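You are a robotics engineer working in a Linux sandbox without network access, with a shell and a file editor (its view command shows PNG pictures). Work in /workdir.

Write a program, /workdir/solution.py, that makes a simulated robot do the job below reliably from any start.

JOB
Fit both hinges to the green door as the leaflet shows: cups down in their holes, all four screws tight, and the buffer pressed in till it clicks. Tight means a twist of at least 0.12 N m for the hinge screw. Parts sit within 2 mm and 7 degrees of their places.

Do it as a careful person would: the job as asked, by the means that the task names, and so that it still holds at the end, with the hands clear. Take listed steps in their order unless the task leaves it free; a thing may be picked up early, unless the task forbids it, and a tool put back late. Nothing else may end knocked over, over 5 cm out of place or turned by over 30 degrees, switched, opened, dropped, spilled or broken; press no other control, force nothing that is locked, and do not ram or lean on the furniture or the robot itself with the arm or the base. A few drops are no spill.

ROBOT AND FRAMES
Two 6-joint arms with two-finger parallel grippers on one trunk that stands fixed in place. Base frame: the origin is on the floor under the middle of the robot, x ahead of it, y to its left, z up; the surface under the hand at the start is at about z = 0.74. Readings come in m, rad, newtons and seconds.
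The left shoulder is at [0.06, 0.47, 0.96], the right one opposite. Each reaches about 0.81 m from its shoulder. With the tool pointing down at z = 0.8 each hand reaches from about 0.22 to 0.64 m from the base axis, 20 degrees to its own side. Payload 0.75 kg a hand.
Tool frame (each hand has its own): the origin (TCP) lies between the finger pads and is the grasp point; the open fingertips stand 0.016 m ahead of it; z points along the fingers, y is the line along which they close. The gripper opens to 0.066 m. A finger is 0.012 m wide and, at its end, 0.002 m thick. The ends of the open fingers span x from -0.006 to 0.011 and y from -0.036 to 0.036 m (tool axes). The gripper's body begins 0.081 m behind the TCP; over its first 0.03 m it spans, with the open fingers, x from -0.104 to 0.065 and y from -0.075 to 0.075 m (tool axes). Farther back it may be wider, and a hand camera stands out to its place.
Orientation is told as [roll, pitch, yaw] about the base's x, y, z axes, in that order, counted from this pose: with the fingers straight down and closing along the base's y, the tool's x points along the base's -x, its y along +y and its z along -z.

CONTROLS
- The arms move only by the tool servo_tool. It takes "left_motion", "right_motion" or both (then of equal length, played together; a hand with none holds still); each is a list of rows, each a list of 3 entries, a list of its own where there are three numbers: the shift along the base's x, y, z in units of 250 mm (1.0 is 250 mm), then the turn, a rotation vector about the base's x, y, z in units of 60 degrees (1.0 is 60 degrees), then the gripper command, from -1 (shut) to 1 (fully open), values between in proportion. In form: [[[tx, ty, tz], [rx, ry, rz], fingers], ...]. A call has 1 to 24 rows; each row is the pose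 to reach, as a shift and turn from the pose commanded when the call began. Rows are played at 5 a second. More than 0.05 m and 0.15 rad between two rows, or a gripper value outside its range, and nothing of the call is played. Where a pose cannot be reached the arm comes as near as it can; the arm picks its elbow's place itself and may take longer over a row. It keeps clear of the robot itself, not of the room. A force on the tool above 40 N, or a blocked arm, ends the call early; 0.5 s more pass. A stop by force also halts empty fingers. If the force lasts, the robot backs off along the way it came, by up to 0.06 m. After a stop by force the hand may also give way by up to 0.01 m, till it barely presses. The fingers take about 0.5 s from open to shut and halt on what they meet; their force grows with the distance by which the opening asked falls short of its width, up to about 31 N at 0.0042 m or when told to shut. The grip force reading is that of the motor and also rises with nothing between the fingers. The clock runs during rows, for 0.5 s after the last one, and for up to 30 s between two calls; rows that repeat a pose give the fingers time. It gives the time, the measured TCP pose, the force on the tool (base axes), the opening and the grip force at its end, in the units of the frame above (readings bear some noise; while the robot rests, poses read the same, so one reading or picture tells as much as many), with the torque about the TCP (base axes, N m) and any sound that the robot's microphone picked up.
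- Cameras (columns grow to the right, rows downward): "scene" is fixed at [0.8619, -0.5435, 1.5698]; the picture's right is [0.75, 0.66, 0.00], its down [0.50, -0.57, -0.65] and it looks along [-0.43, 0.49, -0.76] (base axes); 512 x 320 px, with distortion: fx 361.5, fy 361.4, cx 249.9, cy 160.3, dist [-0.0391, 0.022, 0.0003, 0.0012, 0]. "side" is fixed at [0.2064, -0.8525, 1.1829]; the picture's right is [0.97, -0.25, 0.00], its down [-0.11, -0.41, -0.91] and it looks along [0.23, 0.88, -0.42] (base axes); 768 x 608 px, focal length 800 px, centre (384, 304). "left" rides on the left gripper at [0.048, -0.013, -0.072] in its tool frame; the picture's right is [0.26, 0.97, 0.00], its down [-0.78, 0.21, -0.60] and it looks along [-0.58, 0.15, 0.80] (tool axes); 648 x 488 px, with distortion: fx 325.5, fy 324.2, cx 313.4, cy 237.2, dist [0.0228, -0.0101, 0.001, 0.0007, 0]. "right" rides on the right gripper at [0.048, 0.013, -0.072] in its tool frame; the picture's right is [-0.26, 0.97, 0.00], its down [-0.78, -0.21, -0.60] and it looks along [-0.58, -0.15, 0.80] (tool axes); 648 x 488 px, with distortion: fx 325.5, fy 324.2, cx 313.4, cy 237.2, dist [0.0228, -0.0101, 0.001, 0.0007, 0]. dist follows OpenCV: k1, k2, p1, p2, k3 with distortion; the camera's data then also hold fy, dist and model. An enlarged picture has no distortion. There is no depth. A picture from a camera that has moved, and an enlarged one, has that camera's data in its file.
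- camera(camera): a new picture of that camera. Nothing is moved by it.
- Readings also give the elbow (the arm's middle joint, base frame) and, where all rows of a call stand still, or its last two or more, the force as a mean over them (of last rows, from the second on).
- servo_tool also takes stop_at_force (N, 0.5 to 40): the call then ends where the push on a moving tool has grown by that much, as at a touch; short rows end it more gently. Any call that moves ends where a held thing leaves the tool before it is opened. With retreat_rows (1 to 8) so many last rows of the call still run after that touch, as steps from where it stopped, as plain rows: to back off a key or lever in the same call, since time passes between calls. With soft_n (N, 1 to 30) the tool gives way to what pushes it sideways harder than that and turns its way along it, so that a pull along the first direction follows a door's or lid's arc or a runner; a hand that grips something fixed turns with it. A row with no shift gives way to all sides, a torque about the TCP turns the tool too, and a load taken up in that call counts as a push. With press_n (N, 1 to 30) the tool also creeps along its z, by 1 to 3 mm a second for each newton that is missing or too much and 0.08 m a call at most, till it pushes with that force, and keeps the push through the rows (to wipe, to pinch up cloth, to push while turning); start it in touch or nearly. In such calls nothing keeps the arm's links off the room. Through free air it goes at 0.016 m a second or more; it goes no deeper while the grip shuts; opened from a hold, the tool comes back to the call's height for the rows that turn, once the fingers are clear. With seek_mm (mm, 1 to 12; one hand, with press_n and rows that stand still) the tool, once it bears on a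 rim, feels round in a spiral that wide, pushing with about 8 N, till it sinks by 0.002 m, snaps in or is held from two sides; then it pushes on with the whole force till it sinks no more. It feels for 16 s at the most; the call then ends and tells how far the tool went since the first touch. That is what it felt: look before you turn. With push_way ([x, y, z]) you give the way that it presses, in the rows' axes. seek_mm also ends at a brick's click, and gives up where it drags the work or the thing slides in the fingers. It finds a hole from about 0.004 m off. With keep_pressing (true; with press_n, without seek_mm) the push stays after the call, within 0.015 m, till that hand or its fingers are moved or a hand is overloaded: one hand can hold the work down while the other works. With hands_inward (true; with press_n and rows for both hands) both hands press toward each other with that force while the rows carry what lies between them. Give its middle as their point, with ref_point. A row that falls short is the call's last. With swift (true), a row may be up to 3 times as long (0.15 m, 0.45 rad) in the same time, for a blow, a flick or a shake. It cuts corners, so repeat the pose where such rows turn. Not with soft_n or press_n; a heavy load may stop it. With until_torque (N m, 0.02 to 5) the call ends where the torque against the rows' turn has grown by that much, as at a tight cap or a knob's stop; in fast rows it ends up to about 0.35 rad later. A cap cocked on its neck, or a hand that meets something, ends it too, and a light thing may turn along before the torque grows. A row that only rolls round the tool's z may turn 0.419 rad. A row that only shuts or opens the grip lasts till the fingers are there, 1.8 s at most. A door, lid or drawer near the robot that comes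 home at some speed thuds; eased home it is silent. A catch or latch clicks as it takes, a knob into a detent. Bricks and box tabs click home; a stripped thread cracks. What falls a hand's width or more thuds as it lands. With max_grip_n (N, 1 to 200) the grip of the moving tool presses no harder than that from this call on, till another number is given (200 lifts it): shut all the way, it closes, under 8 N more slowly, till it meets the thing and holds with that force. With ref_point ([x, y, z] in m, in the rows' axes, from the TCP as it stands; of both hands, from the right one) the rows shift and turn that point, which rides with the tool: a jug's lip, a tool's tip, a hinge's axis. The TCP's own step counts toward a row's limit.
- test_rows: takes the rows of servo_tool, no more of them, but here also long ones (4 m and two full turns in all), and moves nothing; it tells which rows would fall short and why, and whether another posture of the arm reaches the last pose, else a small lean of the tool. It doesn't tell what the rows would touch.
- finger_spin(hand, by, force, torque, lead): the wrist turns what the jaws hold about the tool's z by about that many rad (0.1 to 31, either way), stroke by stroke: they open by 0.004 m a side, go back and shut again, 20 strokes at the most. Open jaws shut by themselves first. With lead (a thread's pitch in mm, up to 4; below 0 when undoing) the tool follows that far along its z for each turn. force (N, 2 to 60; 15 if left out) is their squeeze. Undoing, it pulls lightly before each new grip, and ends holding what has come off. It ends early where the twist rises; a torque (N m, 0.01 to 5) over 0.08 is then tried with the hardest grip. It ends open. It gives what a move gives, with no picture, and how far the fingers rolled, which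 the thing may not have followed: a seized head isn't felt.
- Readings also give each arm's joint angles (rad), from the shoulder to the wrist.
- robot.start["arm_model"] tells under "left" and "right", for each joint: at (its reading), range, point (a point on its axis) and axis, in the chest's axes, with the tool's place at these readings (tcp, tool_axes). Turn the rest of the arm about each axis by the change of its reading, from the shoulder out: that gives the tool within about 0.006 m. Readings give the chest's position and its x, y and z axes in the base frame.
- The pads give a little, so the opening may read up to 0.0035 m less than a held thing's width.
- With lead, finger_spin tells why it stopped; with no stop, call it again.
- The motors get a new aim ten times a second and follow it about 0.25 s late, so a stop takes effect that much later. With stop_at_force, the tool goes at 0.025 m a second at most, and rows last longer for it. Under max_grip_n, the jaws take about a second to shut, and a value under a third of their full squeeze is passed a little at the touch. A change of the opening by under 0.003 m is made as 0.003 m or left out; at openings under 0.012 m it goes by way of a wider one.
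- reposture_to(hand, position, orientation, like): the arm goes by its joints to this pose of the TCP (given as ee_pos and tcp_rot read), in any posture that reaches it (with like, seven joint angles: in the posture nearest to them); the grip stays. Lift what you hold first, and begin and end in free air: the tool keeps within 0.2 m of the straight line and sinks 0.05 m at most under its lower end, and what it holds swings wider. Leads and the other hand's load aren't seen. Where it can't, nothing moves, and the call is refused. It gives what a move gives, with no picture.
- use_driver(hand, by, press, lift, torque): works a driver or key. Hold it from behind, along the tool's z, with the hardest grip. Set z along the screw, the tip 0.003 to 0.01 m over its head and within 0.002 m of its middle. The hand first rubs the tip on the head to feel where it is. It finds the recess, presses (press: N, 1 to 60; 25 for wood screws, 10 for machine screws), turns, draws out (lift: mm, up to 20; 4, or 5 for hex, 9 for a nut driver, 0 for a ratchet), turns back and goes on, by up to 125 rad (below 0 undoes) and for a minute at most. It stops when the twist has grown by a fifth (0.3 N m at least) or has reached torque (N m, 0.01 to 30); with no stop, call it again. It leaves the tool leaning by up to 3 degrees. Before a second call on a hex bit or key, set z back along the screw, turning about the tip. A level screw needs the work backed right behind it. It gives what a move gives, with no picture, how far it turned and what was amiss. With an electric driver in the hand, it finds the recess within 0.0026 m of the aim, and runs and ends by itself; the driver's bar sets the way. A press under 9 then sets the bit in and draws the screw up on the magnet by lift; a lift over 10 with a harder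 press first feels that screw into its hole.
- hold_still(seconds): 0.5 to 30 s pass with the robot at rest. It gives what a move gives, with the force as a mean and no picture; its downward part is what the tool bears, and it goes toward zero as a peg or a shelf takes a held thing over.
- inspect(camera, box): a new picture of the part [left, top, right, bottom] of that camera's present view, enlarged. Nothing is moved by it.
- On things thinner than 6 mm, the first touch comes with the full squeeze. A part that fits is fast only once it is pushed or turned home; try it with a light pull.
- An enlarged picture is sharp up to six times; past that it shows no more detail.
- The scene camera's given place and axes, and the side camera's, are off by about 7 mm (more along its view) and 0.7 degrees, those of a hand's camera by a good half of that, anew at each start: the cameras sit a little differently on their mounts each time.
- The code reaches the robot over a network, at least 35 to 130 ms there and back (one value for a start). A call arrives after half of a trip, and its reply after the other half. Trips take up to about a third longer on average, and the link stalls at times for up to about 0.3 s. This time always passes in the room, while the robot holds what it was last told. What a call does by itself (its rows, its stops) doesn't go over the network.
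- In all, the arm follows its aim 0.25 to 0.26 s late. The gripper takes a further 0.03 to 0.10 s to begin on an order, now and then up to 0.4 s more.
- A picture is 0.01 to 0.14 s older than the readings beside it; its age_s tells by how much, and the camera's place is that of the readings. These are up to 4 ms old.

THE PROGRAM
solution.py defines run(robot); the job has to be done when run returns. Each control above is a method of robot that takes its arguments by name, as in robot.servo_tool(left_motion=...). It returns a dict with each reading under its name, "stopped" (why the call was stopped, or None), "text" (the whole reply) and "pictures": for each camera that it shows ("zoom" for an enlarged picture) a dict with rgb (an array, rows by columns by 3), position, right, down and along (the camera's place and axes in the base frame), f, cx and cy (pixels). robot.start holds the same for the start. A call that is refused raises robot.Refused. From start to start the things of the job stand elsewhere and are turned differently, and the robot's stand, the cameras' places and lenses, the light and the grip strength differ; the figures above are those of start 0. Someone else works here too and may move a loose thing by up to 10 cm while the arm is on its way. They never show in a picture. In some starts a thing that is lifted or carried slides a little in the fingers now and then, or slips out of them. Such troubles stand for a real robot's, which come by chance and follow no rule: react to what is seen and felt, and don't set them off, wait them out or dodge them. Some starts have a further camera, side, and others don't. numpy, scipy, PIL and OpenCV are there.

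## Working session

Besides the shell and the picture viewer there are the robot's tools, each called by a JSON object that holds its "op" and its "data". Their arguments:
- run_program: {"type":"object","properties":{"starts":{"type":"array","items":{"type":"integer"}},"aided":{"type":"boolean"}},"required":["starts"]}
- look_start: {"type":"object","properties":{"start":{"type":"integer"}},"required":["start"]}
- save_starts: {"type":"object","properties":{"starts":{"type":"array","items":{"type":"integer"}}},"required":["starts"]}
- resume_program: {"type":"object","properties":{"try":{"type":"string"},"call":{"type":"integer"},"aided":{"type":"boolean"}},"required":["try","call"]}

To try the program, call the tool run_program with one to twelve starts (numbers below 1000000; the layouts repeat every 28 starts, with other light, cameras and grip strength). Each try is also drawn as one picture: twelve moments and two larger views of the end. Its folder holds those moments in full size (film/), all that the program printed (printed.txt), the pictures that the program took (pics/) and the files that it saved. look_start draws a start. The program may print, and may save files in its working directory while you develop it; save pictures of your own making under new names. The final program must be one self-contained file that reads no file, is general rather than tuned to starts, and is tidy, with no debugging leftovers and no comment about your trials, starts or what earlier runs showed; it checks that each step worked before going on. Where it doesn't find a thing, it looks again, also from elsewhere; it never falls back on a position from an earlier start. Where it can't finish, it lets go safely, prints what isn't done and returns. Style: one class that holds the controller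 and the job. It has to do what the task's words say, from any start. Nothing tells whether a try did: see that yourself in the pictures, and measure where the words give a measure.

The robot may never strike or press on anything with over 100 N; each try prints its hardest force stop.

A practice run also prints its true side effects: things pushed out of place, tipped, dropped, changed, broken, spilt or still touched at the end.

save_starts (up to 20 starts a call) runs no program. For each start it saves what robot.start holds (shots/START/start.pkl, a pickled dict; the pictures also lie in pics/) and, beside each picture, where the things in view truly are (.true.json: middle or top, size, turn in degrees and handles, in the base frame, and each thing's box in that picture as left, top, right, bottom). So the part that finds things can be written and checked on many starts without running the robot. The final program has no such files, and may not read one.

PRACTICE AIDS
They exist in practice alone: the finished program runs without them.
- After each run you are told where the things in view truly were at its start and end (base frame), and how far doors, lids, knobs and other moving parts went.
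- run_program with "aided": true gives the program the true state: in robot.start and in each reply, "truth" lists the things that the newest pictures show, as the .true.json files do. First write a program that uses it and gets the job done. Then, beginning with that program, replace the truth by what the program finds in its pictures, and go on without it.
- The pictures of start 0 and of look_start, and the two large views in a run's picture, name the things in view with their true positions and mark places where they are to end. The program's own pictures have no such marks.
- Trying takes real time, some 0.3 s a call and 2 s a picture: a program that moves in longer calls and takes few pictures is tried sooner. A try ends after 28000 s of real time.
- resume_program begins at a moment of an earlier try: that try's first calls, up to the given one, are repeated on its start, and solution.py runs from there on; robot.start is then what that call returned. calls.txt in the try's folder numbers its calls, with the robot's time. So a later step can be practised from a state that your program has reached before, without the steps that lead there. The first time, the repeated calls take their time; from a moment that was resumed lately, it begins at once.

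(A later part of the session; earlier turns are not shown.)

```bash
cd /workdir && tail -c +29001 src/g_job.py
```

```text
eError as trouble:
            self.report(trouble)
            for arm in self.arms:
                if not arm.parked:
                    with suppress(RuntimeError):
                        self.rise(arm, DRAW if arm.held is self.driver else 0.03)
            return False

    def report(self, trouble):
        print(trouble)

    def run(self):
        failures, chores = self.failures, (self.stow_driver, self.make_room, self.push_door_back)
        for _ in range(STEPS):
            steps = [step for step in self.pending() if failures[step[0]] < TRIES or step[1] not in chores]
            if not steps or failures[steps[0][0]] == TRIES:
                break
            failures[steps[0][0]] += not self.attempt(*steps[0][1:])
        for _, method, *_ in self.pending():
            if method in (self.stow_driver, self.push_door_back):
                self.attempt(method)
        for arm in self.arms:
            if arm.held:
                self.attempt(self.set_aside, arm)
            self.attempt(self.park, arm)
        for description, *_ in self.pending():
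            print("not done:", description)


def run(robot):
    Fitter(robot).run()
```

```bash
cd /workdir && sed -n 1,32p src/f_handle.py; cat dev/t30.py dev/t34.py dev/ed.py dev/exp_drop.py; cat dev/drops.txt
```

```text
    # ---- choosing grips

    def grip_costs(self, thing, poses, lift, boxes, least=0.003, part=slice(None)):
        """Postures and costs, by arm, pose and grip, for taking or leaving a thing at some poses."""
        kind = thing.kind
        tools = runs(kind, poses[:, None] @ np.array([grip.tool for grip in kind.grips]), lift)
        joints, cost = np.zeros((2, *tools.shape[:3], 6)), np.zeros((2, *tools.shape[:2]))
        for opening in {grip.opening for grip in kind.grips}:
            group = np.array([grip.opening == opening for grip in kind.grips])
            for a, arm in enumerate(self.arms):
                joints[a][:, group], cost[a][:, group] = self.postures(
                    arm, tools[:, group], hand_balls(opening)[part], boxes, (least, 0.014))
        return joints, cost

    def free_places(self, thing, attitude=None):
        """Poses in which a thing can be laid on the door, at rest or else in some attitude, and the risk of each."""
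        kind = thing.kind
        ways = [(kind.rests[k], risk) for k, risk in kind.places.items()] if attitude is None else [(attitude, 0)]
        if kind.round and attitude is None and thing.pose[2, 2] < -0.9:      # held by the stem, it cannot be laid quite flat
            ways += [(ry(100 * DEG), 0.5), (ry(np.pi), 1)]
        places, risk = map(np.array, zip(*((self.door.pose @ resting(kind, rz(angle) @ way, x, y, 0), risk)
                                           for x, y in SPOTS for angle in circle(16) for way, risk in ways)))
        hulls = spread(places, kind.hull)
        free = np.all([box_distance(hulls, *box).min(1) > 0.03 for box in self.obstacles(thing, self.door)], 0)
        return places[free], risk[free]

    def prospects(self, thing, targets, lift):
        """Places on the door to lay a thing down, and the cost still to come from each place and each grip."""
        kind, boxes = thing.kind, self.obstacles(thing)
        own = np.array([grip.cost for grip in kind.grips])
        direct = self.grip_costs(thing, np.array(targets), lift, boxes)[1].min(1)
        direct[:, [not grip.fine for grip in kind.grips]] = np.inf
"remedies for a screw behind the door"
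import sys; sys.path.insert(0,'/workdir/dev')
from hx import *
F=revive(sys.argv[1]); F.drawn=np.zeros(3)
F.move_door(shift(0.505,0.0,TABLE+BOARD))
t=[t for t in F.things if t.kind is SCREW and t.seat is None][0]
for o in F.things:
    o.fast=False
    if o.kind is SCREW and o.seat is not None: o.pose=F.door.pose@o.seat
fitted = [[part for part in (*F.screws_in(cup), F.part_in(cup)) if part] for cup in CUPS]
print([[p.kind.name for p in f] for f in fitted])
if len(sys.argv)>2: F.unseen=unseen(BOARD)
xs=np.arange(.645,.8,.015)
print('    ',' '.join('%3d'%(x*1e3) for x in xs))
for y in np.arange(0,.2,.02):
    row=[]
    for x in xs:
        t.pose=resting(SCREW,rz(F.rng.uniform(0,6.3))@SCREW.rests[0],x,y,TABLE); t0=time.time()
        rem=[(0,[],t),(.045,[],t),(.09,[],t)]+[(far,fitted[1],t) for far in (0,.045,.09)]+[(.09,fitted[1],fitted[1][-1])]
        r=next(('ABCDEFH'[i] if least>0 else 'abcdefh'[i] for least in (.003,-.003) for i,r in enumerate(rem) if F.reachable(t,*r,least)),'.')
        row.append(r)
    print('%4d'%(y*1e3),' '.join('%3s'%r for r in row),'%.1f'%(time.time()-t0))
import sys; sys.path.insert(0,'/workdir/dev')
from hx import *
for run in ('066_start270','066_start263','066_start265'):
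    F=revive(run,'prehoe'); t=[t for t in F.things if t.kind is SCREW and t.pose[0,3]>.64][0]
    hs=[h for h in F.things if h.kind is HINGE]; arm=F.arms[1]
    h=arm.held if arm.held else None
    print(run,mm(t.pose[:3,3]),mm(F.door.pose[:3,3]),[(mm(h.pose[:3,3]),h.seat is not None) for h in hs],[a.held and a.held.kind.name for a in F.arms])
    if not arm.held: continue
    cost,pose,q=F.choose_pose(arm,behind(t),HINGE.lift); print(cost,q)
    goal=pose@inv(arm.grip.hold)
    ways = np.outer(np.arange(0, 0.1, 0.01), pose[:3, 2] * LEVEL / norm(pose[:2, 2]))
    tools = np.array([[shift(way + 0.008 * UP) @ goal] for way in ways])
    print(F.postures(arm, tools, F.balls(arm), F.obstacles(t))[1])
    J=inverse(arm.side,tools)[0][0,:,0]
    print(mm(clearance(arm.side,J,F.balls(arm),[])),mm(clearance(arm.side,J,F.balls(arm),F.obstacles(t))),mm(clearance(arm.side,J,hand_balls(.017),F.obstacles(t))),inverse(arm.side,tools)[1][0,:,0])
def sub(path, old, new, count=1):
    path='/workdir/src/'+path.removesuffix('.py')+'.py' if not path.startswith('/') else path
    s=open(path).read()
    assert s.count(old)>=1, (path, old)
    open(path,'w').write(s.replace(old,new,count))
def redef(path, name, new):
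    "replace a method or function (by name) with new text"
    import re
    path=path if path.startswith('/') else '/workdir/src/'+path.removesuffix('.py')+'.py'; L=open(path).read().split('\n')
    i=next(k for k,l in enumerate(L) if re.match(r'\s*def '+name+r'\(',l)); ind=len(L[i])-len(L[i].lstrip())
    j=i+1
    while j<len(L) and (not L[j].strip() or len(L[j])-len(L[j].lstrip())>ind): j+=1
    while not L[j-1].strip(): j-=1
    open(path,'w').write('\n'.join(L[:i]+(new.strip('\n').split('\n') if new.strip() else [])+L[j+(not new.strip()):]))
from hx import *
DROPS=eval(open('/workdir/dev/drops.txt').read())
class T(Trace):
    dropped=False
    def fit_hinge(s,cup):
        if not s.dropped and start_no() in DROPS:
            s.dropped=True; x,y=DROPS[start_no()]; arm=s.arms[0 if y>0 else 1]
            x=max(x,s.door.pose[0,3]+.15)
            t=min((t for t in s.things if t.kind is SCREW),key=lambda t:abs(t.pose[1,3]-.3*arm.side))
            for _ in range(8):
                if s.holder(t): break
                s.prepare(t); s.take(t,np.array([[g.cost+(0 if a is arm else 50) for g in SCREW.grips] for a in s.arms]))
            arm=s.holder(t); y=abs(y)*arm.side
            az=np.arctan2(y-.47*arm.side,x-.06)
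            tools=np.array([[shift(x,y,z)@rz(az)@ry((90+p)*DEG)@rz(r*DEG)@shift(-arm.grip.point)] for z in (.752,.76,.77,.78,.79) for p in (15,20,25,30,35) for r in range(0,360,30)])
            q,c=s.postures(arm,tools,s.balls(arm),s.obstacles()); c=c+200*tools[:,0,2,3]
            s.lg('DROP',x,y,c.min(),mm(carry(tools[c.argmin(),0],arm.grip.point)))
            s.travel(arm,q[c.argmin(),0]); s.let_go(arm)
            t.pose=resting(SCREW,SCREW.rests[0],x,y,TABLE); t.lost=True; t.misses=2; t.tried=[]
            s.find_again(t); s.lg('DROPPED',mm(t.pose[:3,3])); t.misses=3
        super().fit_hinge(cup)
    def hoe(s,thing,hinge):
        s.lg('HOE',mm(thing.pose[:3,3])); s.check('prehoe'); super().hoe(thing,hinge); s.picture(s.holder(hinge)); s.lg('HOED',mm(thing.pose[:3,3]),s.tr('hinge screw',thing.pose[:3,3]),'pic',len(s.pics)-1)
    def clear_away(s,thing):
        s.lg('CLEAR',thing.kind.name,mm(thing.pose[:3,3])); super().clear_away(thing)
def run(robot):
    F=T(robot)
    try: F.run()
    except Exception: log(traceback.format_exc()[-1200:])
    log('END',[s[0] for s in F.pending()],F.n,'calls','real %.0f'%(time.time()-F.t0),F.readings['t'],'cpu %.0f'%time.process_time(),'rss',__import__('resource').getrusage(0).ru_maxrss//1024); F.flush(); F.dump()
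{263:(.66,.02),265:(.67,.1),270:(.685,-.045)}
```

```bash
cd /workdir && cat src/e_look.py | head -c 29500
```

```text
    # ---- looking

    def snapshot(self, camera, box):
        data = self.call("inspect", camera=camera, box=box.astype(int).tolist())["pictures"]["zoom"]
        return Record(rgb=np.asarray(data["rgb"]), f=data["f"], centre=np.array([data["cx"], data["cy"]]),
                      pose=camera_pose(data), blinds=[], cache={})

    def picture(self, arm, point=None, size=None):
        """A picture from a hand's camera, enlarged to a field of some size round a point."""
        rows, columns = arm.lens["rgb"].shape[:2]
        width, middle = columns, np.array([columns, rows]) / 2
        if point is not None:
            x, y, z = carry(inv(self.tool(arm) @ arm.mount @ arm.camera), point)
            if z < 0.02:
                raise RuntimeError("the place to be seen is not before the camera")
            middle = np.array([x, y]) / z * arm.lens["f"] + [arm.lens["cx"], arm.lens["cy"]]
            width = np.clip(arm.lens["f"] * size / z * columns / rows, columns / 6, columns)
        span = np.array([width, width * rows / columns])
        corner = np.clip(middle - span / 2, 0, [columns, rows] - span)
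        picture = self.snapshot(arm.name, np.r_[corner, corner + span])
        read = picture.pose @ inv(arm.camera)
        arm.zero = arm.zero + 0.15 * np.clip(offset(self.read_pose(arm), read), -0.0015, 0.0015)
        picture.read = nearest(arm.side, read, self.joints(arm) - arm.bias)
        picture.opening, picture.tint = self.width(arm) + (0.002 if arm.held else 0), arm.tint
        return self.place_picture(arm, picture)

    def overview(self):
        """A picture of the whole table from the fixed camera."""
        picture = self.snapshot("scene", np.r_[0, 0, self.robot.start["pictures"]["scene"]["rgb"].shape[1::-1]])
        picture.tint = table_tint([picture], SIDES.values())
        return picture

    def place_picture(self, arm, picture):
        picture.tool = forward(arm.side, picture.read + arm.bias)
        picture.pose = picture.tool @ arm.mount @ arm.camera
        picture.blinds = finger_solids(picture.tool, picture.opening)
        return picture

    def viewpoint(self, arm, point, distance, tilts, azimuths=circle(12), roll=None, chance=0.0, but=None):
        """Cost and posture of the best view of a point between the open fingertips; the first tilt is the best."""
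        looks = np.array([shift(point) @ rz(a) @ ry(-t * DEG) @ DOWN for a in azimuths for t in tilts])
        extra = np.tile(abs(np.subtract(tilts, tilts[0])) / 30, len(azimuths)) + chance * self.rng.random(len(looks))
        lines = spread(looks, np.outer(np.arange(0.012, distance, 0.012), -UP))
        for box in self.obstacles(but, self.unseen):
            extra += 2 * (box_distance(lines, *box).min(1) < 0.002)
        sight = inv(arm.mount @ arm.camera @ rx(7 * DEG) @ shift(0, 0, distance))
        tools = looks[:, None] @ np.array([rz(angle) @ sight for angle in circle(16)])
        joints, cost = self.postures(arm, tools[:, :, None], hand_balls(OPEN), self.obstacles(), (0.015, 0.04))
        cost += extra[:, None] + (0 if roll is None else 0.5 * abs(joints[:, :, 0, 5] - roll))
        best = np.unravel_index(cost.argmin(), cost.shape)
        return cost[best], joints[best][0]

    def look_from_above(self, point, tilts=(10, 0, 25, 40, 55), closest=0.22, **options):
        """Bring the best placed camera over a point; returns its arm."""
        views = [(*self.viewpoint(arm, point, distance, tilts, **options), arm, extra)
                 for arm in self.arms if not arm.held for distance, extra in ((closest, 0), (closest + 0.08, 0.4), (0.42, 1))]
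        cost, joints, arm, _ = min(views, key=lambda view: view[0] + view[3] + 0.5 * view[2].parked)
        if not np.isfinite(cost):
            raise RuntimeError("a place cannot be seen from anywhere")
        self.travel(arm, joints)
        return arm

    def add_view(self, arm, point, distance, tilts, azimuths, roll):
        cost, joints = self.viewpoint(arm, point, distance, tilts, np.multiply(azimuths, DEG * arm.side), roll)
        if np.isfinite(cost):
            self.travel(arm, joints)
            arm.views.append(self.picture(arm))

    def calibrate(self, passes):
        """Fit the joints' bias, the cameras' mounts and the door's pose to all views of the door."""
        spread_of = np.r_[0.02, 0.008, 0.012, 0.05, 0.03, 0.04, [0.005] * 3, [0.004] * 3]
        slop = np.diag(np.repeat([0.002, 0.0005], 3) ** 2)
        for windows in passes:
            sights = []
            for k, arm in enumerate(self.arms):
                for view in arm.views:
                    fit = track(view, DOOR, self.door.pose, np.repeat([0.04, 0.012], 3), windows, view.pose)
                    if fit.count > 60 and fit.score > 0.35:
                        values, vectors = np.linalg.eigh(fit.information @ inv(np.eye(6) + slop @ fit.information))
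                        sights.append((k, view.read, inv(fit.pose) @ view.pose,
                                       (vectors * np.sqrt(np.maximum(values, 0))).T))
            if any(sum(sight[0] == k for sight in sights) < 2 for k in (0, 1)):
                raise RuntimeError("the door's edges are not seen well enough")

            def door(x):
                return shift(x[24:26], TABLE + BOARD) @ rz(x[26])

            def misses(x):
                rows = []
                for k, read, camera, weights in sights:
                    arm, own = self.arms[k], x[12 * k:12 * k + 12]
                    eye = forward(arm.side, read + own[:6]) @ twist(own[6:]) @ arm.camera
                    miss = weights @ untwist(inv(eye) @ door(x) @ camera)
                    size = miss @ miss / 9 + 1e-9
                    rows.append(miss * np.sqrt(np.log1p(size) / size))
                return np.concatenate(rows + [x[:12] / spread_of, x[12:24] / spread_of])

            guess = np.hstack([np.r_[arm.bias, untwist(arm.mount)] for arm in self.arms]
                              + [self.door.pose[:2, 3], heading(self.door.pose)])
            x = least_squares(misses, guess, x_scale=0.01, ftol=1e-4).x
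            self.door.pose = door(x)
            for arm, own in zip(self.arms, (x[:12], x[12:24])):
                arm.bias, arm.mount = own[:6], twist(own[6:])
                for view in arm.views:
                    self.place_picture(arm, view)

    def first_sight(self):
        """From the views taken so far: the table's colour, the door, and a first calibration."""
        for arm in self.arms:
            arm.tint = table_tint(arm.views, [arm.side])
            for view in arm.views:
                view.tint = arm.tint
        score, pose = stamp(self.views(), "green",
                            *face((-0.13, -0.1985, BOARD), (0.13, 0.1985, BOARD)), circle(72)[:36] - np.pi / 2)
        if score < 0.3:
            raise RuntimeError("the door is not in sight")
        self.door = new(DOOR, pose @ shift(0, 0, BOARD))
        self.calibrate([(50, 35, 20, 10, 5, 3), (16, 8, 4, 2), (5, 3, 1.5)])
        self.table = self.door.pose

    def level(self, points, margin=0.0):
        """Height of the surface under points (x, y), with the door and the blocks taken wider by a margin."""
        height = np.full(np.shape(points)[:-1], TABLE)
        for thing in [self.door, *self.things]:
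            if thing.kind.flat:
                local = (points - thing.pose[:2, 3]) @ thing.pose[:2, :2]
                height[(abs(local) < thing.kind.corners.max(0)[:2] + margin).all(-1)] = TABLE + BOARD
                for well in thing.kind.wells:
                    height[norm(local - well[:2], axis=-1) < CUP_RADIUS - margin] -= CUP_DEPTH
        return height

    def gap(self, kind, pose):
        """How far a pose floats over the surface, or below zero, how far it is sunk into it."""
        points = carry(pose, kind.points)
        least, most = ((points[:, 2] - self.level(points[:, :2], margin)).min() for margin in (0.006, -0.006))
        return np.clip(0, least, most)

    def ground(self, picture, kind, pose):
        """The pose slid along its line of sight until it touches the surface."""
        middle = carry(pose, kind.middle)
        return shift(on_level(picture, project(picture, middle), middle[2] - self.gap(kind, pose)) - middle) @ pose

    def suspects(self, kind, pictures, but=None):
        """Places that look like a thing of this kind and hold nothing known, with their merits."""
        points = np.dstack([PLAN, self.level(PLAN) + kind.size / 7])
        tall = [planes for thing in self.things if thing.kind is LEAFLET for planes in solids(LEAFLET, thing.pose)]
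        pixels = [project(picture, points) for picture in pictures]
        seen = [sample(unhindered(picture), at) * ~hidden(points.reshape(-1, 3), picture.pose[:3, 3], tall).reshape(at.shape[:2])
                for picture, at in zip(pictures, pixels)]
        merit = sum(weight * sample(likeness(picture, kind, self.door.pose), at)
                    for picture, at, weight in zip(pictures, pixels, seen)) / (sum(seen) + 0.3)
        around = np.ones((int(kind.size / CELL / 3) * 2 + 5,) * 2)
        peaks = (merit > 0.05) & (merit == cv2.dilate(merit, around)) & self.on_table(points)
        points, merit = points[peaks], merit[peaks]
        for thing in self.things:
            if thing is not but and not thing.kind.flat and not (kind is SCREW and thing.kind is HINGE):
                for pose, half in thing.kind.boxes:
                    merit *= box_distance(points, thing.pose @ pose, half) > 0.008
        return [(merit[i], points[i]) for i in np.argsort(-merit) if merit[i] > 0]

    def on_table(self, points):
        """Whether points are over the table, and not over the leaflet's foot."""
        x, y, _ = np.moveaxis(carry(inv(self.table), points), -1, 0)
        free = (x > -0.2) & (x < 0.45) & (abs(y) < 0.59)
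        for thing in self.things:
            if thing.kind is LEAFLET:
                x, y, _ = np.moveaxis(carry(inv(thing.pose), points), -1, 0)
                free &= (x < 0.01) | (abs(y) > 0.2)
        return free

    def follow_edges(self, picture, thing, kind, pose, doubt, windows):
        """Track a thing in a picture, with regard to what may stand before it."""
        others = [(other.kind, other.pose) for other in [self.door, *self.things] if other is not thing
                  and other.kind.size > 0.05 and not other.lost and norm(other.pose[:2, 3] - pose[:2, 3]) < 0.3]
        fit = track(picture, kind, pose, doubt, windows, others=others)
        if thing.kind is DRIVER:
            fit.score *= is_orange(picture, fit.pose)
        return fit

    def best_fit(self, picture, thing, poses, loose=1.0):
        """The best fit to a picture from some first guesses, as a score and a pose.

        A usual way of resting is preferred, and a pose that floats or sinks counts for less.
        """
        kind = thing.kind
        windows = np.array([3, 2, 1.3, 0.8, 0.6]) * kind.reach

        def fits(poses, tilt, height):
            doubt = np.r_[tilt, tilt, 0.15, 0.005, 0.005, height] * loose
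            return [self.follow_edges(picture, thing, kind if loose > 1 else shaded(kind), pose, doubt, windows) for pose in poses]

        def merit(fit):
            score = fit.score * min(fit.share / (0.35 if loose > 1 else 0.1), 1)
            if kind is HINGE and loose > 1:               # its flange alone fits any straight edge
                score = min(score, fit.evenness + 0.1)
            return score - np.clip(25 * (abs(self.gap(kind, fit.pose)) - 0.002), 0, 0.3)

        def rested(poses):
            return [self.ground(picture, kind, pose) for pose in (at_rest(kind, pose) for pose in poses) if pose is not None]

        free = sorted(fits(poses, 0.05, 0.003), key=merit)[-3:]
        seated = fits(rested(poses + [fit.pose for fit in free]), 0.003, 0.0007)
        for _ in range(3 * (kind is HINGE and loose > 1)):
            best = max(free, key=merit).pose
            pivot = shift(best[:3, 3])
            free += fits([self.ground(picture, kind, pivot @ rz(a) @ ry(0.13) @ rz(-a) @ inv(pivot) @ best)
                          for a in circle(6)], 0.05, 0.002)
        return max([(merit(fit), fit.pose) for fit in seated] + [(merit(fit) - 0.08, fit.pose) for fit in free],
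                   key=lambda result: result[0])

    def refine(self, picture, thing):
        """Correct a thing's pose from a picture; returns whether it is about where it was thought to be."""
        kind, pivot = thing.kind, shift(carry(thing.pose, thing.kind.middle))
        thing.score, pose = self.best_fit(picture, thing, [thing.pose])
        if thing.score < kind.least + 0.15:
            poses = [pivot @ rz(angle * DEG) @ inv(pivot) @ thing.pose for angle in both_ways(0, 8, 16)[1:]]
            thing.score, pose = max((thing.score, pose), self.best_fit(picture, thing, sweep(picture, kind, poses, 0.01, 3)),
                                    key=lambda fit: fit[0])
        if thing.score > kind.least:
            thing.pose = pose
        return thing.score > kind.least

    def examine(self, arm, thing, point, picture=None, again=False):
        """Look closely round a point for a thing: as it was just seen, resting in a usual way or leaning on something."""
        kind, (score, pose) = thing.kind, (0, None)
        reach = 0.012 + kind.size / 4
        picture = picture or self.picture(arm, point, kind.size + 2 * reach)
        known = [carry(other.pose, kind.middle) for other in self.things if other.kind is kind and other is not thing]
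        for group in (None, kind.rests, kind.leanings, kind.rests):
            poses = [thing.pose] * again if group is None else [
                resting(kind, rz(angle) @ attitude, *point[:2], self.level(point[:2], -kind.size / 9))
                for attitude in group for angle in circle(36)]
            poses = [pose for pose in (sweep(picture, kind, poses, reach, 12) if poses and score < 0.6 else ())
                     if all(norm(carry(pose, kind.middle) - middle) > kind.size / 3 for middle in known)]
            if poses:
                score, pose = max((score, pose), self.best_fit(picture, thing, poses, 2.0), key=lambda fit: fit[0])
            if score > 0.3:
                point = carry(pose, kind.middle)
        if kind is BUFFER and pose is not None:           # corners of white paper look much like it
            paper = coloured(picture, "white") * (1 - coloured(picture, "green"))
            score *= sample(paper, project(picture, carry(pose, kind.middle) + lathe((18, 0)))).mean() < 0.35
        thing.score = score
        if score > kind.least:
            thing.pose = pose
        return score > kind.least

    def confirm(self, thing, sure=0.55):
        """Take a second look, from another side, at a thing that fitted only fairly."""
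        middle = carry(thing.pose, thing.kind.middle)
        thing.lost = not self.on_table(middle) or thing.score < sure and not (
            self.examine(self.look_from_above(middle, (25, 10, 40), chance=1.0, but=thing), thing, middle, again=True)
            and norm(carry(thing.pose, thing.kind.middle) - middle) < 0.006 + thing.kind.size / 10)
        return not thing.lost

    def find(self, kind, count):
        """Find so many things of a kind, looking closely at the likeliest places in the views so far."""
        refuted = []
        for attempt in range(12 + 2 * count):
            if sum(thing.kind is kind for thing in self.things) == count:
                return
            suspects = [(merit * (0.3 if self.on_door(point) else 1) * 0.4 ** looks, point, looks)
                        for merit, point in self.suspects(kind, self.views())
                        for looks in [sum(norm(point - other) < 0.02 for other in refuted)] if looks < 2]
            if not suspects or attempt > count + 3 and attempt % 2:
                arm = self.look_from_above(self.somewhere(), chance=1.0)
                arm.views.append(self.picture(arm))
                continue
            (_, point, looks), thing = max(suspects, key=lambda suspect: suspect[0]), new(kind, None)
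            arm = self.look_from_above(point, (30, 40, 20), chance=1.0) if looks else self.look_from_above(point)
            if self.examine(arm, thing, point) and self.confirm(thing):
                self.things.append(thing)
            else:
                refuted.append(point)
        raise RuntimeError(f"a {kind.name} is not found")

    def on_door(self, point):
        return (abs(carry(inv(self.door.pose), point)) < DOOR.corners.max(0) + [0, 0, 1])[:3].all()

    def views(self):
        return [view for arm in self.arms for view in arm.views]

    def find_furniture(self, overview):
        """Add the leaflet, the blocks and the driver to the known things."""
        views = self.views()
        behind = PLAN[..., 0] > self.door.pose[0, 3] + 0.13
        for kind, points, headings, allowed in (
                (LEAFLET, face((0, -0.204, 0), (0.148, 0.204, 0.267), 0.03), np.arange(-30, 31, 5) * DEG, behind),
                (HINGE_BLOCK, face((-0.1, -0.055, BOARD), (0.1, 0.055, BOARD)), circle(48)[:24], True),
                (SCREW_BLOCK, face((-0.07, -0.045, BOARD), (0.07, 0.045, BOARD)), circle(48)[:24], True)):
            score, pose = stamp(views, kind.look, *points, headings, allowed)
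            if score > 0.2:
                self.things.append(new(kind, pose))
        pose = self.spot_driver(views + [overview])
        self.block, self.driver = new(TOOL_BLOCK, pose), new(DRIVER, pose)
        self.things += [self.block, self.driver]

    def spot_driver(self, views):
        """The tool block's pose by the orange handle and the yellow one that stand in it."""
        score, at = stamp(views, "orange", HANDLE + 0.006 * UP, HANDLE[:0], [0], against=0.3)
        near = abs(norm(PLAN - at[:2, 3], axis=2) - 0.084) < 0.02
        dx, dy = (at - stamp(views, "yellow", HANDLE * [0.5, 0.5, 0.8] + 0.015 * UP, HANDLE[:0], [0], near, 0.3)[1])[:2, 3]
        if score < 0.06:
            raise RuntimeError("the electric driver is not in sight")
        return at @ shift(0, 0, 0.006) @ rz(np.arctan2(-dx, dy))

    def align_furniture(self):
        """Fit the leaflet and the flat blocks to their edges in all views."""
        for thing in self.things:
            if thing.kind.flat or thing.kind is LEAFLET:
                for window, doubt in ((16, 0.004), (6, 0.0015)):
                    for view in self.views():
                        fit = track(view, thing.kind, thing.pose, [1e-5, 1e-5, 4 * doubt, doubt, doubt, 1e-5], [window, window / 2])
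                        if fit.count > 25 and fit.score > 0.4:
                            thing.pose = fit.pose

    def find_driver(self, views):
        """See the driver closely as it stands in its block, beginning with some wide views."""
        for attempt in range(5):
            if views:
                self.driver.pose = self.spot_driver(views)
            middle = carry(self.driver.pose, DRIVER.middle)
            arm = self.look_from_above(middle, (45, 55, 35), chance=attempt, but=self.driver, closest=0.3)
            picture = self.picture(arm, middle - 0.03 * UP, 0.3)
            poses = sweep(picture, DRIVER, rolled(self.driver.pose, range(-32, 33, 8)), 0.025, 6)
            fits = [track(picture, DRIVER, pose, [0.02, 0.02, 0.15, 0.01, 0.01, 0.002], (5, 3, 2, 1),
                          others=[(TOOL_BLOCK, pose)]) for pose in poses]
            fit = max(fits, key=lambda fit: fit.score * is_orange(picture, fit.pose))
            self.driver.score = fit.score
            if fit.score * is_orange(picture, fit.pose) > DRIVER.least and fit.share > 0.4:
                self.driver.pose, self.driver.lost = fit.pose, False
                return self.find_block(picture, shift(fit.pose[:2, 3], TABLE + 0.006) @ rz(heading(fit.pose)))
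            views = views + [self.picture(arm), self.overview()]
        raise RuntimeError("the electric driver is not seen well enough")

    def find_block(self, picture, pose):
        """Turn the tool block about the driver to where its edges fit best."""
        fits = [track(picture, BLOCK_ALONE, guess, [1e-4, 1e-4, 0.1, 0.002, 0.002, 0.001], (6, 4, 2, 1), pose, [(DRIVER, pose)])
                for guess in rolled(pose, range(-30, 31, 6))]
        fit = max(fits, key=lambda fit: fit.score)
        self.block.pose, self.block.score = fit.pose if fit.score > 0.3 else pose, fit.score

    def survey(self):
        """Look the table over, calibrate both arms on the door, and find all the parts."""
        self.unseen, self.things = unseen(0.26), []
        for arm in self.arms:
            arm.views, arm.bias, arm.mount = [], np.zeros(6), np.eye(4)
            self.park(arm)
        overview = self.overview()
        for arm in self.arms:
            for x, y, azimuth, tilt, roll in SURVEY:
                self.add_view(arm, [x, y * arm.side, TABLE], 0.42, [tilt], [azimuth], roll)
        self.first_sight()
        self.find_furniture(overview)
        self.unseen = unseen(0.09)
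        for arm in self.arms[::-1]:
            for x, y, tilt, roll in CLOSER:
                self.add_view(arm, carry(self.door.pose, [x, y * arm.side, 0]), 0.3, [tilt, tilt - 10, tilt + 10], range(-90, 1, 15), roll)
        self.calibrate([(16, 8, 4, 2), (5, 3, 1.5)])
        self.align_furniture()
        self.find_driver(self.views() + [overview])
        self.find(HINGE, 2)
        self.unseen = None
        self.find(SCREW, 4)
        self.find(BUFFER, 1)
        self.surveyed = True
        for arm in self.arms:
            arm.views = []

    def find_again(self, thing):
        """Search ever wider round the place where a thing was last known to be, and then all over the table."""
        thing.lost = True
        if self.in_block(thing):
            thing.pose = shift(self.block.pose[:3, 3]) @ rz(heading(thing.pose))
            with suppress(RuntimeError):
                return self.find_driver([])
        known, last, refuted = thing.pose, carry(thing.pose, thing.kind.middle), []
        last[2] = self.level(last[:2]) + thing.kind.size / 7
        for attempt in range(10):
            place = last + np.r_[self.rng.normal(0, 0.03 * attempt, 2), 0] if attempt < 6 else self.somewhere()
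            with suppress(RuntimeError):
                arm = self.look_from_above(place, chance=min(attempt / 2, 2), but=thing)
                if attempt == 0 and self.examine(arm, thing, place) and self.confirm(thing):
                    return
                suspects = [(merit - norm(point - last) * (attempt < 6), point)
                            for merit, point in self.suspects(thing.kind, [self.picture(arm)], thing)
                            if sum(norm(point - other) < 0.02 for other in refuted) < 2]
                for _, point in sorted(suspects, key=lambda suspect: -suspect[0])[:3]:
                    if self.examine(arm, thing, point) and self.confirm(thing, 0.7):
                        return
                    refuted.append(point)
            thing.pose = known
        raise RuntimeError(f"a {thing.kind.name} is not found again")

    def somewhere(self):
        """A place on the table, taken at random."""
        return carry(self.door.pose, self.rng.uniform([-0.15, -0.5, -BOARD], [0.2, 0.5, -BOARD]))

    def move_door(self, pose):
        """Take note of the door's pose, and carry along what is on it."""
        riding = [thing for thing in self.things if not thing.kind.flat and self.on_door(carry(thing.pose, thing.kind.middle))]
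        for thing in riding:
            thing.pose = pose @ inv(self.door.pose) @ thing.pose
        self.door.pose = pose

    def fit_door(self, picture, point, loose=1.0, screens=(), level=None):
        """Correct the door's pose near a point, by its own edges and those of the hinges in it.

        A level that has been felt is kept.
        """
        level, play = (TABLE + BOARD, 0.0008) if level is None else (level, 1e-5)
        hinges = [thing for thing in self.things if thing.kind is HINGE and thing.seat is not None]
        others = [*screens] + [(arm.held.kind, self.tool(arm) @ arm.grip.hold) for arm in self.arms if arm.held]
        others += [(thing.kind, thing.pose) for thing in self.things if thing.kind in (SCREW, BUFFER) and thing.seat is not None]
        start = shift(0, 0, level - self.door.pose[2, 3]) @ self.door.pose
        for hinge in hinges:
            if norm(hinge.pose[:3, 3] - point) < 0.04:
                return self.fit_flange(picture, hinge, start, loose, play, others)
        whole = shape("door", "any", DOOR.parts + [carry(hinge.seat, part) for hinge in hinges for part in HINGE.parts],
                      DOOR.marks + [(carry(hinge.seat, line), up) for hinge in hinges for line, up in HINGE.marks],
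                      MM, flat=True)
        fit = track(picture, whole, start, np.r_[1e-4, 1e-4, 0.012 * loose, 0.004 * loose, 0.004 * loose, play],
                    np.array([5, 3.5, 2, 1.2, 0.7]) * [loose, loose, loose ** 0.5, 1, 1], shift(point), others)
        self.door.score = fit.score if fit.count > 50 else 0
        if self.door.score > 0.4:
            self.move_door(shift(fit.pose[:3, 3]) @ rz(heading(fit.pose)))
        return self.door.score > 0.4

    def fit_flange(self, picture, hinge, door, loose, play, others):
        """Correct the door's pose by a close view of a hinge, which may have turned in its hole."""
        def best(poses, windows, margin=0.0):
            fits = [track(picture, FLANGE, pose, [0.003, 0.003, 0.04, 0.002, 0.002, play], windows, pose,
                          others + [(DOOR, door @ shift(0, 0, -0.002))]) for pose in poses]
            return max(fits, key=lambda fit: fit.score + margin * (fit is fits[0]))

        guess = door @ hinge.seat
        fit = best([guess] + [guess @ shift(carry(rz(angle), [far, 0, 0])) for far in np.arange(0.003, 0.0031 + 0.004 * loose, 0.004)
                              for angle in circle(round(2000 * far))], (2.5, 1.5, 1, 0.7), 0.04)
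        for step in (3, 1.5):
            fit = best(rolled(fit.pose, np.multiply(step, both_ways(0, 1, 2, 3, 4)[1:3 + 3 * int(step)])), (1.5, 1, 0.7), 0.04)
        self.door.score = fit.score if fit.count > 50 else 0
        if self.door.score < 0.45:
            return False
        cup, door = shift(hinge.seat[:3, 3]), shift((fit.pose - guess)[:3, 3]) @ door
        edge = track(picture, EDGE, door, [1e-4, 1e-4, 0.015, 0.001, 0.001, 1e-4], (2, 1.2, 0.7), fit.pose,
                     others + [(HINGE, fit.pose), (RIM, fit.pose)])
        self.move_door(shift(fit.pose[:3, 3]) @ rz(heading(edge.pose if edge.score > 0.6 else door)) @ inv(cup))
        hinge.seat = cup @ rz(heading(inv(self.door.pose) @ fit.pose))
        hinge.pose = self.door.pose @ hinge.seat
        return True

    def fit_hole(self, picture, others):
        """Correct the door's pose by a close view of the buffer's hole; returns whether enough of it was seen."""
        hole = self.door.pose @ BUFFER_HOLE
        fit = max((track(picture, HOLE, shift(aside) @ hole, [1e-4, 1e-4, 1e-4, 0.003, 0.003, 1e-5], (2.5, 1.5, 1, 0.6), others=others)
                   for aside in search(0.003, 0.006)), key=lambda fit: fit.count)
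        self.door.score = fit.score if fit.count >= 30 else 0
        if self.door.score > 0.8:
            self.move_door(shift((fit.pose - hole)[:3, 3]) @ self.door.pose)
        return self.door.score > 0.8

    def find_door(self):
        """Find the door afresh from above."""
        for attempt in range(3):
            pictures = []
            for arm in self.arms:
                cost, joints = self.viewpoint(arm, self.door.pose[:3, 3], 0.42, (15, 30, 45), chance=attempt)
                if np.isfinite(cost) and not arm.held:
                    self.travel(arm, joints)
                    pictures.append(self.picture(arm))
            score, pose = stamp(pictures, "green", *face((-0.13, -0.1985, BOARD), (0.13, 0.1985, BOARD)),
                                heading(self.door.pose) + np.arange(-45, 46, 3) * DEG)
            if score > 0.25:
                self.move_door(pose @ shift(0, 0, BOARD))
                if all([self.fit_door(picture, self.door.pose[:3, 3], 3.0) for picture in pictures]):
                    self.door.lost = False
                    return
        raise RuntimeError("the door is not found again")
```

```bash
cd /workdir && cat src/e_look.py | tail -c +29501; cat src/c_vision.py
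```

```text
# ------------------------------------------------------------------------------------ vision

FINGER = (((-2.5, 10), (-0.7, 3), 17), ((-22, 24), (-0.7, 25), -35), ((-27, 29), (0, 30), -62))
CELL, CORNER = 0.005, np.array([0.15, -0.85])             # the plan of the table is a grid of such cells
PLAN = CORNER + CELL * np.dstack(np.meshgrid(np.arange(190), np.arange(340), indexing="ij"))


def camera_pose(data):
    pose = shift(data["position"])
    u, _, v = np.linalg.svd(np.array([data["right"], data["down"], data["along"]]).T)
    pose[:3, :3] = u @ v
    return pose


def project(picture, points):
    local = carry(inv(picture.pose), points)
    return local[..., :2] / np.maximum(local[..., 2:], 1e-3) * picture.f + picture.centre


def sight_lines(picture, pixels):
    flat = (np.asarray(pixels, float) - picture.centre) / picture.f
    return np.concatenate([flat, np.ones_like(flat[..., :1])], -1) @ picture.pose[:3, :3].T


def on_level(picture, pixels, level):
    lines, eye = sight_lines(picture, pixels), picture.pose[:3, 3]
    return eye + lines * (level - eye[2]) / np.minimum(lines[..., 2:], -1e-3)


def scale(picture, points):
    """Pixels per metre at points."""
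    return picture.f / np.maximum(carry(inv(picture.pose), points)[..., 2], 0.02)


def table_scale(picture):
    return scale(picture, on_level(picture, np.array(picture.rgb.shape[1::-1]) / 2, TABLE))


def sample(image, pixels, nearest_pixel=False):
    pixels = np.clip(pixels, -9, 9999).astype(np.float32)
    flat = pixels.reshape(len(pixels), -1, 2)
    values = cv2.remap(image, flat[..., 0], flat[..., 1], cv2.INTER_NEAREST if nearest_pixel else cv2.INTER_LINEAR)
    return values.reshape(pixels.shape[:-1] + image.shape[2:])


def hidden(points, eye, screens):
    """Which points lie behind or within one of the convex solids, given by their planes."""
    result = np.zeros(len(points), bool)
    for planes in screens:
        height, rate = points @ planes[:, :3].T + planes[:, 3], (eye - points) @ planes[:, :3].T
        cross = -height / np.where(abs(rate) < 1e-12, 1e-12, rate)
        result |= np.where(rate < 0, cross, 0).max(1) < np.where(rate >= 0, cross, 1).min(1)
    return result


def cached(function):
    """Work a picture's derived image out once."""
    def wrapper(picture, *arguments):
        key = (function.__name__, *arguments)
        if key not in picture.cache:
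            picture.cache[key] = function(picture, *arguments)
        return picture.cache[key]
    return wrapper


def finger_solids(tool, opening):
    finger = MM * np.array([[x, y, z] for xs, ys, z in FINGER for x in xs for y in ys]) + [0, opening / 2, 0]
    return [ConvexHull(carry(tool, finger * [1, side, 1])).equations for side in (1, -1)]


@cached
def unhindered(picture):
    """Mask of the pixels that the fingers do not cover."""
    rows, columns = picture.rgb.shape[:2]
    grid = np.dstack(np.meshgrid(np.arange(2, columns, 4), np.arange(2, rows, 4)))
    eye = picture.pose[:3, 3]
    covered = hidden(eye + 0.3 * sight_lines(picture, grid).reshape(-1, 3), eye, picture.blinds)
    return cv2.resize((~covered).reshape(grid.shape[:2]).astype(np.float32), (columns, rows))


@cached
def tones(picture):
    """Green over red, green over blue and brightness, as logarithms."""
    r, g, b = np.moveaxis(np.log(cv2.GaussianBlur(picture.rgb.astype(np.float32), (0, 0), 1.0) + 12), 2, 0)
    return np.dstack([g - r, g - b, (r + g + b) / 3])


@cached
def coloured(picture, look):
    """How well each pixel has a large thing's colour, judged against the table's."""
    a, b, v = np.moveaxis(tones(picture) - picture.tint, 2, 0)
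    mask = {"green": (a > 0.2) & (v > -0.3), "white": (a > 0.06) & (b < -0.1) & (v > -0.1),
            "orange": (a < -0.35) & (b > 0.3), "yellow": (a > -0.3) & (b > 0.55),
            "tan": (abs(a) < 0.08) * (abs(b - 0.06) < 0.12) * np.clip(v / 0.4, 0, 1)}[look].astype(np.float32)
    if look == "orange":                                  # the handle's black pads count as well
        mask = cv2.morphologyEx(cv2.medianBlur(mask, 5), cv2.MORPH_CLOSE, np.ones((31, 31)))
    return mask


@cached
def salience(picture, look):
    """How much each pixel looks like a small thing on bare wood or on the door."""
    dots, covered = table_scale(picture), unhindered(picture) < 0.99
    tone = (tones(picture) - picture.tint)[tuple(distance_transform_edt(covered, return_indices=True)[1])]
    coarse = np.clip(tone * 100 + 128, 0, 255).astype(np.uint8)
    ground = (cv2.medianBlur(coarse, min(int(0.03 * dots) * 2 + 3, 201)) - 128.0) / 100
    (a, b, v), (da, db, dv) = np.moveaxis(ground, 2, 0), np.moveaxis(tone - ground, 2, 0)
    wood, door = (abs(a - 0.02) < 0.1) & (abs(b) < 0.13) & (v > -0.6), (a > 0.18) & (b > -0.18) & (v > -0.1)
    measure = {"brass": (wood | door) * (a + da > -0.25) * db / 0.3,
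               "white": (wood | door) * (b + db < -0.1) * np.minimum(dv / 0.3, -db / 0.05),
               "orange": coloured(picture, "orange"),
               "any": wood * (da - db - 0.03) / 0.1 + door * (abs(dv) - 0.1) / 0.3}[look]
    return (np.clip(measure, 0, 1) * ~covered).astype(np.float32)


def likeness(picture, kind, door):
    """How much the surroundings of each pixel look like a thing; the door's own patches look like a hinge."""
    measure = salience(picture, "orange" if kind is DRIVER else kind.look).copy()
    for patch in PATCHES * (kind is HINGE):
        cv2.fillConvexPoly(measure, cv2.convexHull(project(picture, carry(door, patch)).astype(np.int32)), 0.1)
    return cv2.GaussianBlur(measure, (0, 0), kind.size * table_scale(picture) / 7)


@cached
def slopes(picture, look):
    """Gradients of the channels in which a thing of this look stands out."""
    mix = {"any": [[0, 0, 1], [2.2, 0, 0], [0, 1.5, 0]], "green": [[2, 0, 0.6]], "brass": [[0, 0.8, 0]],
           "white": [[0, -1, 0.8]], "tan": [[0, 0, 1]]}[look]
    channels = np.dstack([tones(picture) @ np.float32(row) for row in mix])
    return [cv2.Sobel(channels, -1, *order).reshape(channels.shape) / 8 for order in ((1, 0), (0, 1))]


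def contrast(look, dx, dy, nx, ny):
    """Strength of an edge with outward normal nx, ny; a thing is brighter than its surroundings in its look."""
    across, along = dx * nx + dy * ny, dy * nx - dx * ny
    strength = np.sqrt(np.maximum((across ** 2 - 3 * along ** 2).sum(-1), 0))
    return strength if look == "any" else strength * (across[..., 0] < 0)


def edges(picture, kind, pose):
    """Indices, pixels and outward normals of the edge points that face the camera."""
    eye = picture.pose[:3, 3]
    toward = carry(inv(pose), eye) - kind.points
    first, second = (toward * kind.first).sum(1) > 0, (toward * kind.second).sum(1) > 0
    index = np.flatnonzero((first != second) | (first & kind.sharp))
    if kind.flat:
        pixels = project(picture, carry(pose, kind.points[index]))
        index = index[((pixels > -20) & (pixels < np.add(picture.rgb.shape[1::-1], 20))).all(1)]
    index = index[~hidden(skin(kind, pose, index), eye, solids(kind, pose))]
    pixels, along, out = (project(picture, carry(pose, kind.points[index] + 0.1 * MM * way))
                          for way in (0, kind.along[index], kind.outward[index]))
    normals = (along - pixels)[:, ::-1] * [1, -1]
    length = norm(normals, axis=1)
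    normals *= (np.sign((normals * (out - pixels)).sum(1)) / (length + 1e-12))[:, None]
    dots = scale(picture, carry(pose, kind.points[index]))
    keep = np.flatnonzero(length > 0.03 * MM * dots)
    cell = kind.spacing * (np.median(dots) if len(dots) else 1)
    keep = keep[np.unique(np.round(np.c_[pixels[keep] / cell, normals[keep]]) @ [1e6, 1e2, 3, 1], return_index=True)[1]]
    return index[keep], pixels[keep], normals[keep]


def skin(kind, pose, index):
    """Edge points lifted just off a thing's surface."""
    return carry(pose, kind.points[index] + 0.25 * MM * (kind.first[index] + kind.second[index]))


def solids(kind, pose):
    return [planes @ inv(pose) for planes in kind.planes]


def track(picture, kind, pose, doubt, windows=(3, 2, 1, 0.6), about=None, others=()):
    """Pull a pose onto the picture's edges, which are sought within ever narrower windows (mm).

    doubt holds the prior spread of turn and shift in the frame about.  Returns the pose, the
    share of the edges that is in sight, the share of those that fit (score), their number and
    the information matrix of the fit.
    """
    about = shift(carry(pose, kind.middle)) if about is None else about
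    inner, x, prior = inv(about) @ pose, np.zeros(6), np.diag(np.asarray(doubt, float) ** -2)
    screens = [planes for other in others for planes in solids(*other)]
    for window in windows:
        index, pixels, normals = edges(picture, kind, about @ twist(x) @ inner)
        shown = len(index) and (sample(unhindered(picture), pixels) > 0.99) & ~hidden(
            skin(kind, about @ twist(x) @ inner, index), picture.pose[:3, 3], screens)
        if np.sum(shown) < 12:
            return Record(pose=pose, score=0, share=0, count=0, information=0 * prior, evenness=0)
        dots = np.median(scale(picture, carry(pose, kind.points[index])))
        reach = max(window * MM * dots, 2)
        steps = np.arange(-np.ceil(reach) - 1, np.ceil(reach) + 2)
        probes = pixels[:, None] + steps[:, None] * normals[:, None]
        strength = contrast(kind.look, *(sample(d, probes) for d in slopes(picture, kind.look)),
                            normals[:, :1, None], normals[:, 1:, None])
        middle = strength[:, 1:-1]
        peaks = ((middle >= strength[:, :-2]) & (middle > strength[:, 2:]) & (middle > 0.016)
                 & (sample(unhindered(picture), probes[:, 1:-1]) > 0.99))
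        merit = peaks * middle ** 0.5 * np.exp(-0.7 * (steps[1:-1] / reach) ** 2)
        found = np.flatnonzero(shown & peaks.any(1))
        best = merit[found].argmax(1)
        a, b, c = (strength[found, best + k] for k in range(3))
        targets = pixels[found] + normals[found] * (steps[best + 1] + 0.5 * (a - c) / (a - 2 * b + c))[:, None]

        def misses(x):
            points = carry(about @ twist(x) @ inner, kind.points[index[found]])
            return ((project(picture, points) - targets) * normals[found]).sum(1)

        for tightness in (0.8, 0.5, 0.35):
            miss = misses(x)
            jac = np.array([(misses(x + 1e-6 * d) - miss) / 1e-6 for d in np.eye(6)]).T
            weights = (1 + (miss / (reach * tightness)) ** 2) ** -2 / (2.0 + (0.7 * MM * dots) ** 2)
            information = jac.T @ (jac * weights[:, None])
            x = x - np.linalg.solve(information + prior, jac.T @ (weights * miss) + prior @ x)
    fitting, weights = found[abs(misses(x)) < max(0.3 * MM * dots, 0.9)], kind.weights[index]
    return Record(pose=about @ twist(x) @ inner, count=len(fitting), information=information,
                  score=weights[fitting].sum() / max(weights[shown].sum(), 20), share=shown.mean(),
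                  evenness=evenness(normals, fitting, kind.points[index, 2] > 0.016))


def evenness(normals, fitting, upper):
    """The geometric mean of the shares of edges that fit, in two directions and in two parts of a thing."""
    fits = np.isin(np.arange(len(normals)), fitting)
    return np.prod([max(np.linalg.det(normals[part & fits].T @ normals[part & fits]), 0)
                    / np.linalg.det(normals[part].T @ normals[part] + 2 * np.eye(2)) for part in (upper, ~upper)]) ** 0.25


def sweep(picture, kind, poses, reach, keep=4):
    """Slide each pose on its level to where its edges fit best, and return the best few."""
    dots = scale(picture, carry(poses[0], kind.middle))
    factor = min(1, 130 / kind.size / dots, 1 / (0.3 * MM * dots))
    small = Record(rgb=cv2.resize(picture.rgb, None, fx=factor, fy=factor, interpolation=cv2.INTER_AREA),
                   f=picture.f * factor, centre=(picture.centre + 0.5) * factor - 0.5, pose=picture.pose, cache={})
    rows, columns = small.rgb.shape[:2]
    shown, pad, maps = cv2.resize(unhindered(picture), (columns, rows)) > 0.99, int(reach * dots * factor) + 1, []
    for angle in circle(16):
        edge = contrast(kind.look, *slopes(small, kind.look), np.cos(angle), np.sin(angle)) * shown
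        edge = cv2.dilate(np.minimum(edge / 0.06, 1).astype(np.float32), np.ones((3, 3)))
        maps.append(np.pad(edge - 0.7 * cv2.blur(edge, (15, 15)), pad))
    results = []
    for pose in poses:
        index, pixels, normals = (part[::len(part) // 180 + 1] for part in edges(small, kind, pose))
        angles = np.round(np.arctan2(normals[:, 1], normals[:, 0]) * 8 / np.pi).astype(int) % 16
        groups = np.zeros(len(index), int)
        if kind is HINGE:                                 # its arm and its cup both have to fit, along and across
            along = np.diff(project(small, carry(pose, [[0, 0, 0], [0, 0, 0.07]])), axis=0)[0]
            groups = 2 * (kind.points[index, 2] > 0.016) + (abs(normals @ along) > 0.7 * norm(along))
        counts, votes = np.bincount(groups, minlength=1), np.zeros((4, 2 * pad + 1, 2 * pad + 1), np.float32)
        for (x, y), angle, group in zip(np.round(pixels).astype(int).tolist(), angles, groups):
            if 0 <= x < columns and 0 <= y < rows:
                votes[group] += maps[angle][y:y + 2 * pad + 1, x:x + 2 * pad + 1]
        shares = np.sqrt(np.maximum(votes[:len(counts)] / (counts[:, None, None] + 1), 0))
        _, best, _, at = cv2.minMaxLoc(np.average(shares, 0, np.sqrt(counts) + 1e-9))
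        middle = carry(pose, kind.middle)
        moved = on_level(small, project(small, middle) + at - pad, middle[2])
        results.append((best, shift(moved - middle) @ pose))
    return [pose for _, pose in sorted(results, key=lambda result: -result[0])[:keep]]


def is_orange(picture, pose):
    """One if the driver's handle at this pose would cover mostly orange pixels, else less."""
    pixels = project(picture, carry(pose, HANDLE))
    seen = sample(unhindered(picture), pixels)
    return min(2 * seen @ sample(coloured(picture, "orange"), pixels) / max(seen.sum(), 6), 1)


def table_tint(pictures, sides):
    """The table's colour, seen beside the door."""
    bare = np.array([[x, y * side, TABLE] for side in sides
                     for x in np.arange(0.4, 0.7, 0.01) for y in np.arange(0.3, 0.55, 0.01)])
    return np.median(np.vstack([sample(tones(p), project(p, bare))[sample(unhindered(p), project(p, bare)) > 0.99]
                                for p in pictures]), 0)


def stamp(pictures, look, inside, outside, headings, allowed=True, against=1.0):
    """Score and pose on the table of a large thing whose inside points have its colour and outside points not."""
    layers = {}
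    for height in set(np.round(np.r_[inside[:, 2], outside[:, 2]], 2)):
        pixels = [project(p, np.dstack([PLAN, np.full(PLAN.shape[:2], TABLE + height)])) for p in pictures]
        seen = [sample(unhindered(p), at) for p, at in zip(pictures, pixels)]
        votes = sum(s * ((1 + against) * sample(coloured(p, look), at) - against) for p, at, s in zip(pictures, pixels, seen))
        layers[height] = np.pad(votes / (sum(seen) + 0.8), 60)
    best, (rows, columns) = (-np.inf, None), PLAN.shape[:2]
    for angle in headings:
        total = np.zeros((rows, columns), np.float32)
        for points, weight in ((inside, 0.6 / len(inside)), (outside, -0.4 / max(len(outside), 1))):
            for x, y, z in carry(rz(angle), points):
                i, j = round(x / CELL) + 60, round(y / CELL) + 60
                total += weight * layers[np.round(z, 2)][i:i + rows, j:j + columns]
        _, score, _, (j, i) = cv2.minMaxLoc(cv2.blur(total, (2, 2)) * allowed)
        if score > best[0]:
            best = score, shift(PLAN[i, j] - CELL / 2, TABLE) @ rz(angle)
    return best


def face(low, high, step=0.02):
    """Points on a rectangle between two corners, which may rise with x, and points just round it."""
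    def grid(margin):
        xs, ys = (np.linspace(a - margin, b + margin, int((b - a) / step) + 2) for a, b in zip(low[:2], high[:2]))
        return np.array([[[x, y, np.interp(x, (low[0], high[0]), (low[2], high[2]))] for y in ys] for x in xs])
    rim = grid(0.012)
    return grid(-0.006).reshape(-1, 3), np.vstack([rim[0], rim[-1], rim[:, 0], rim[:, -1]])
```

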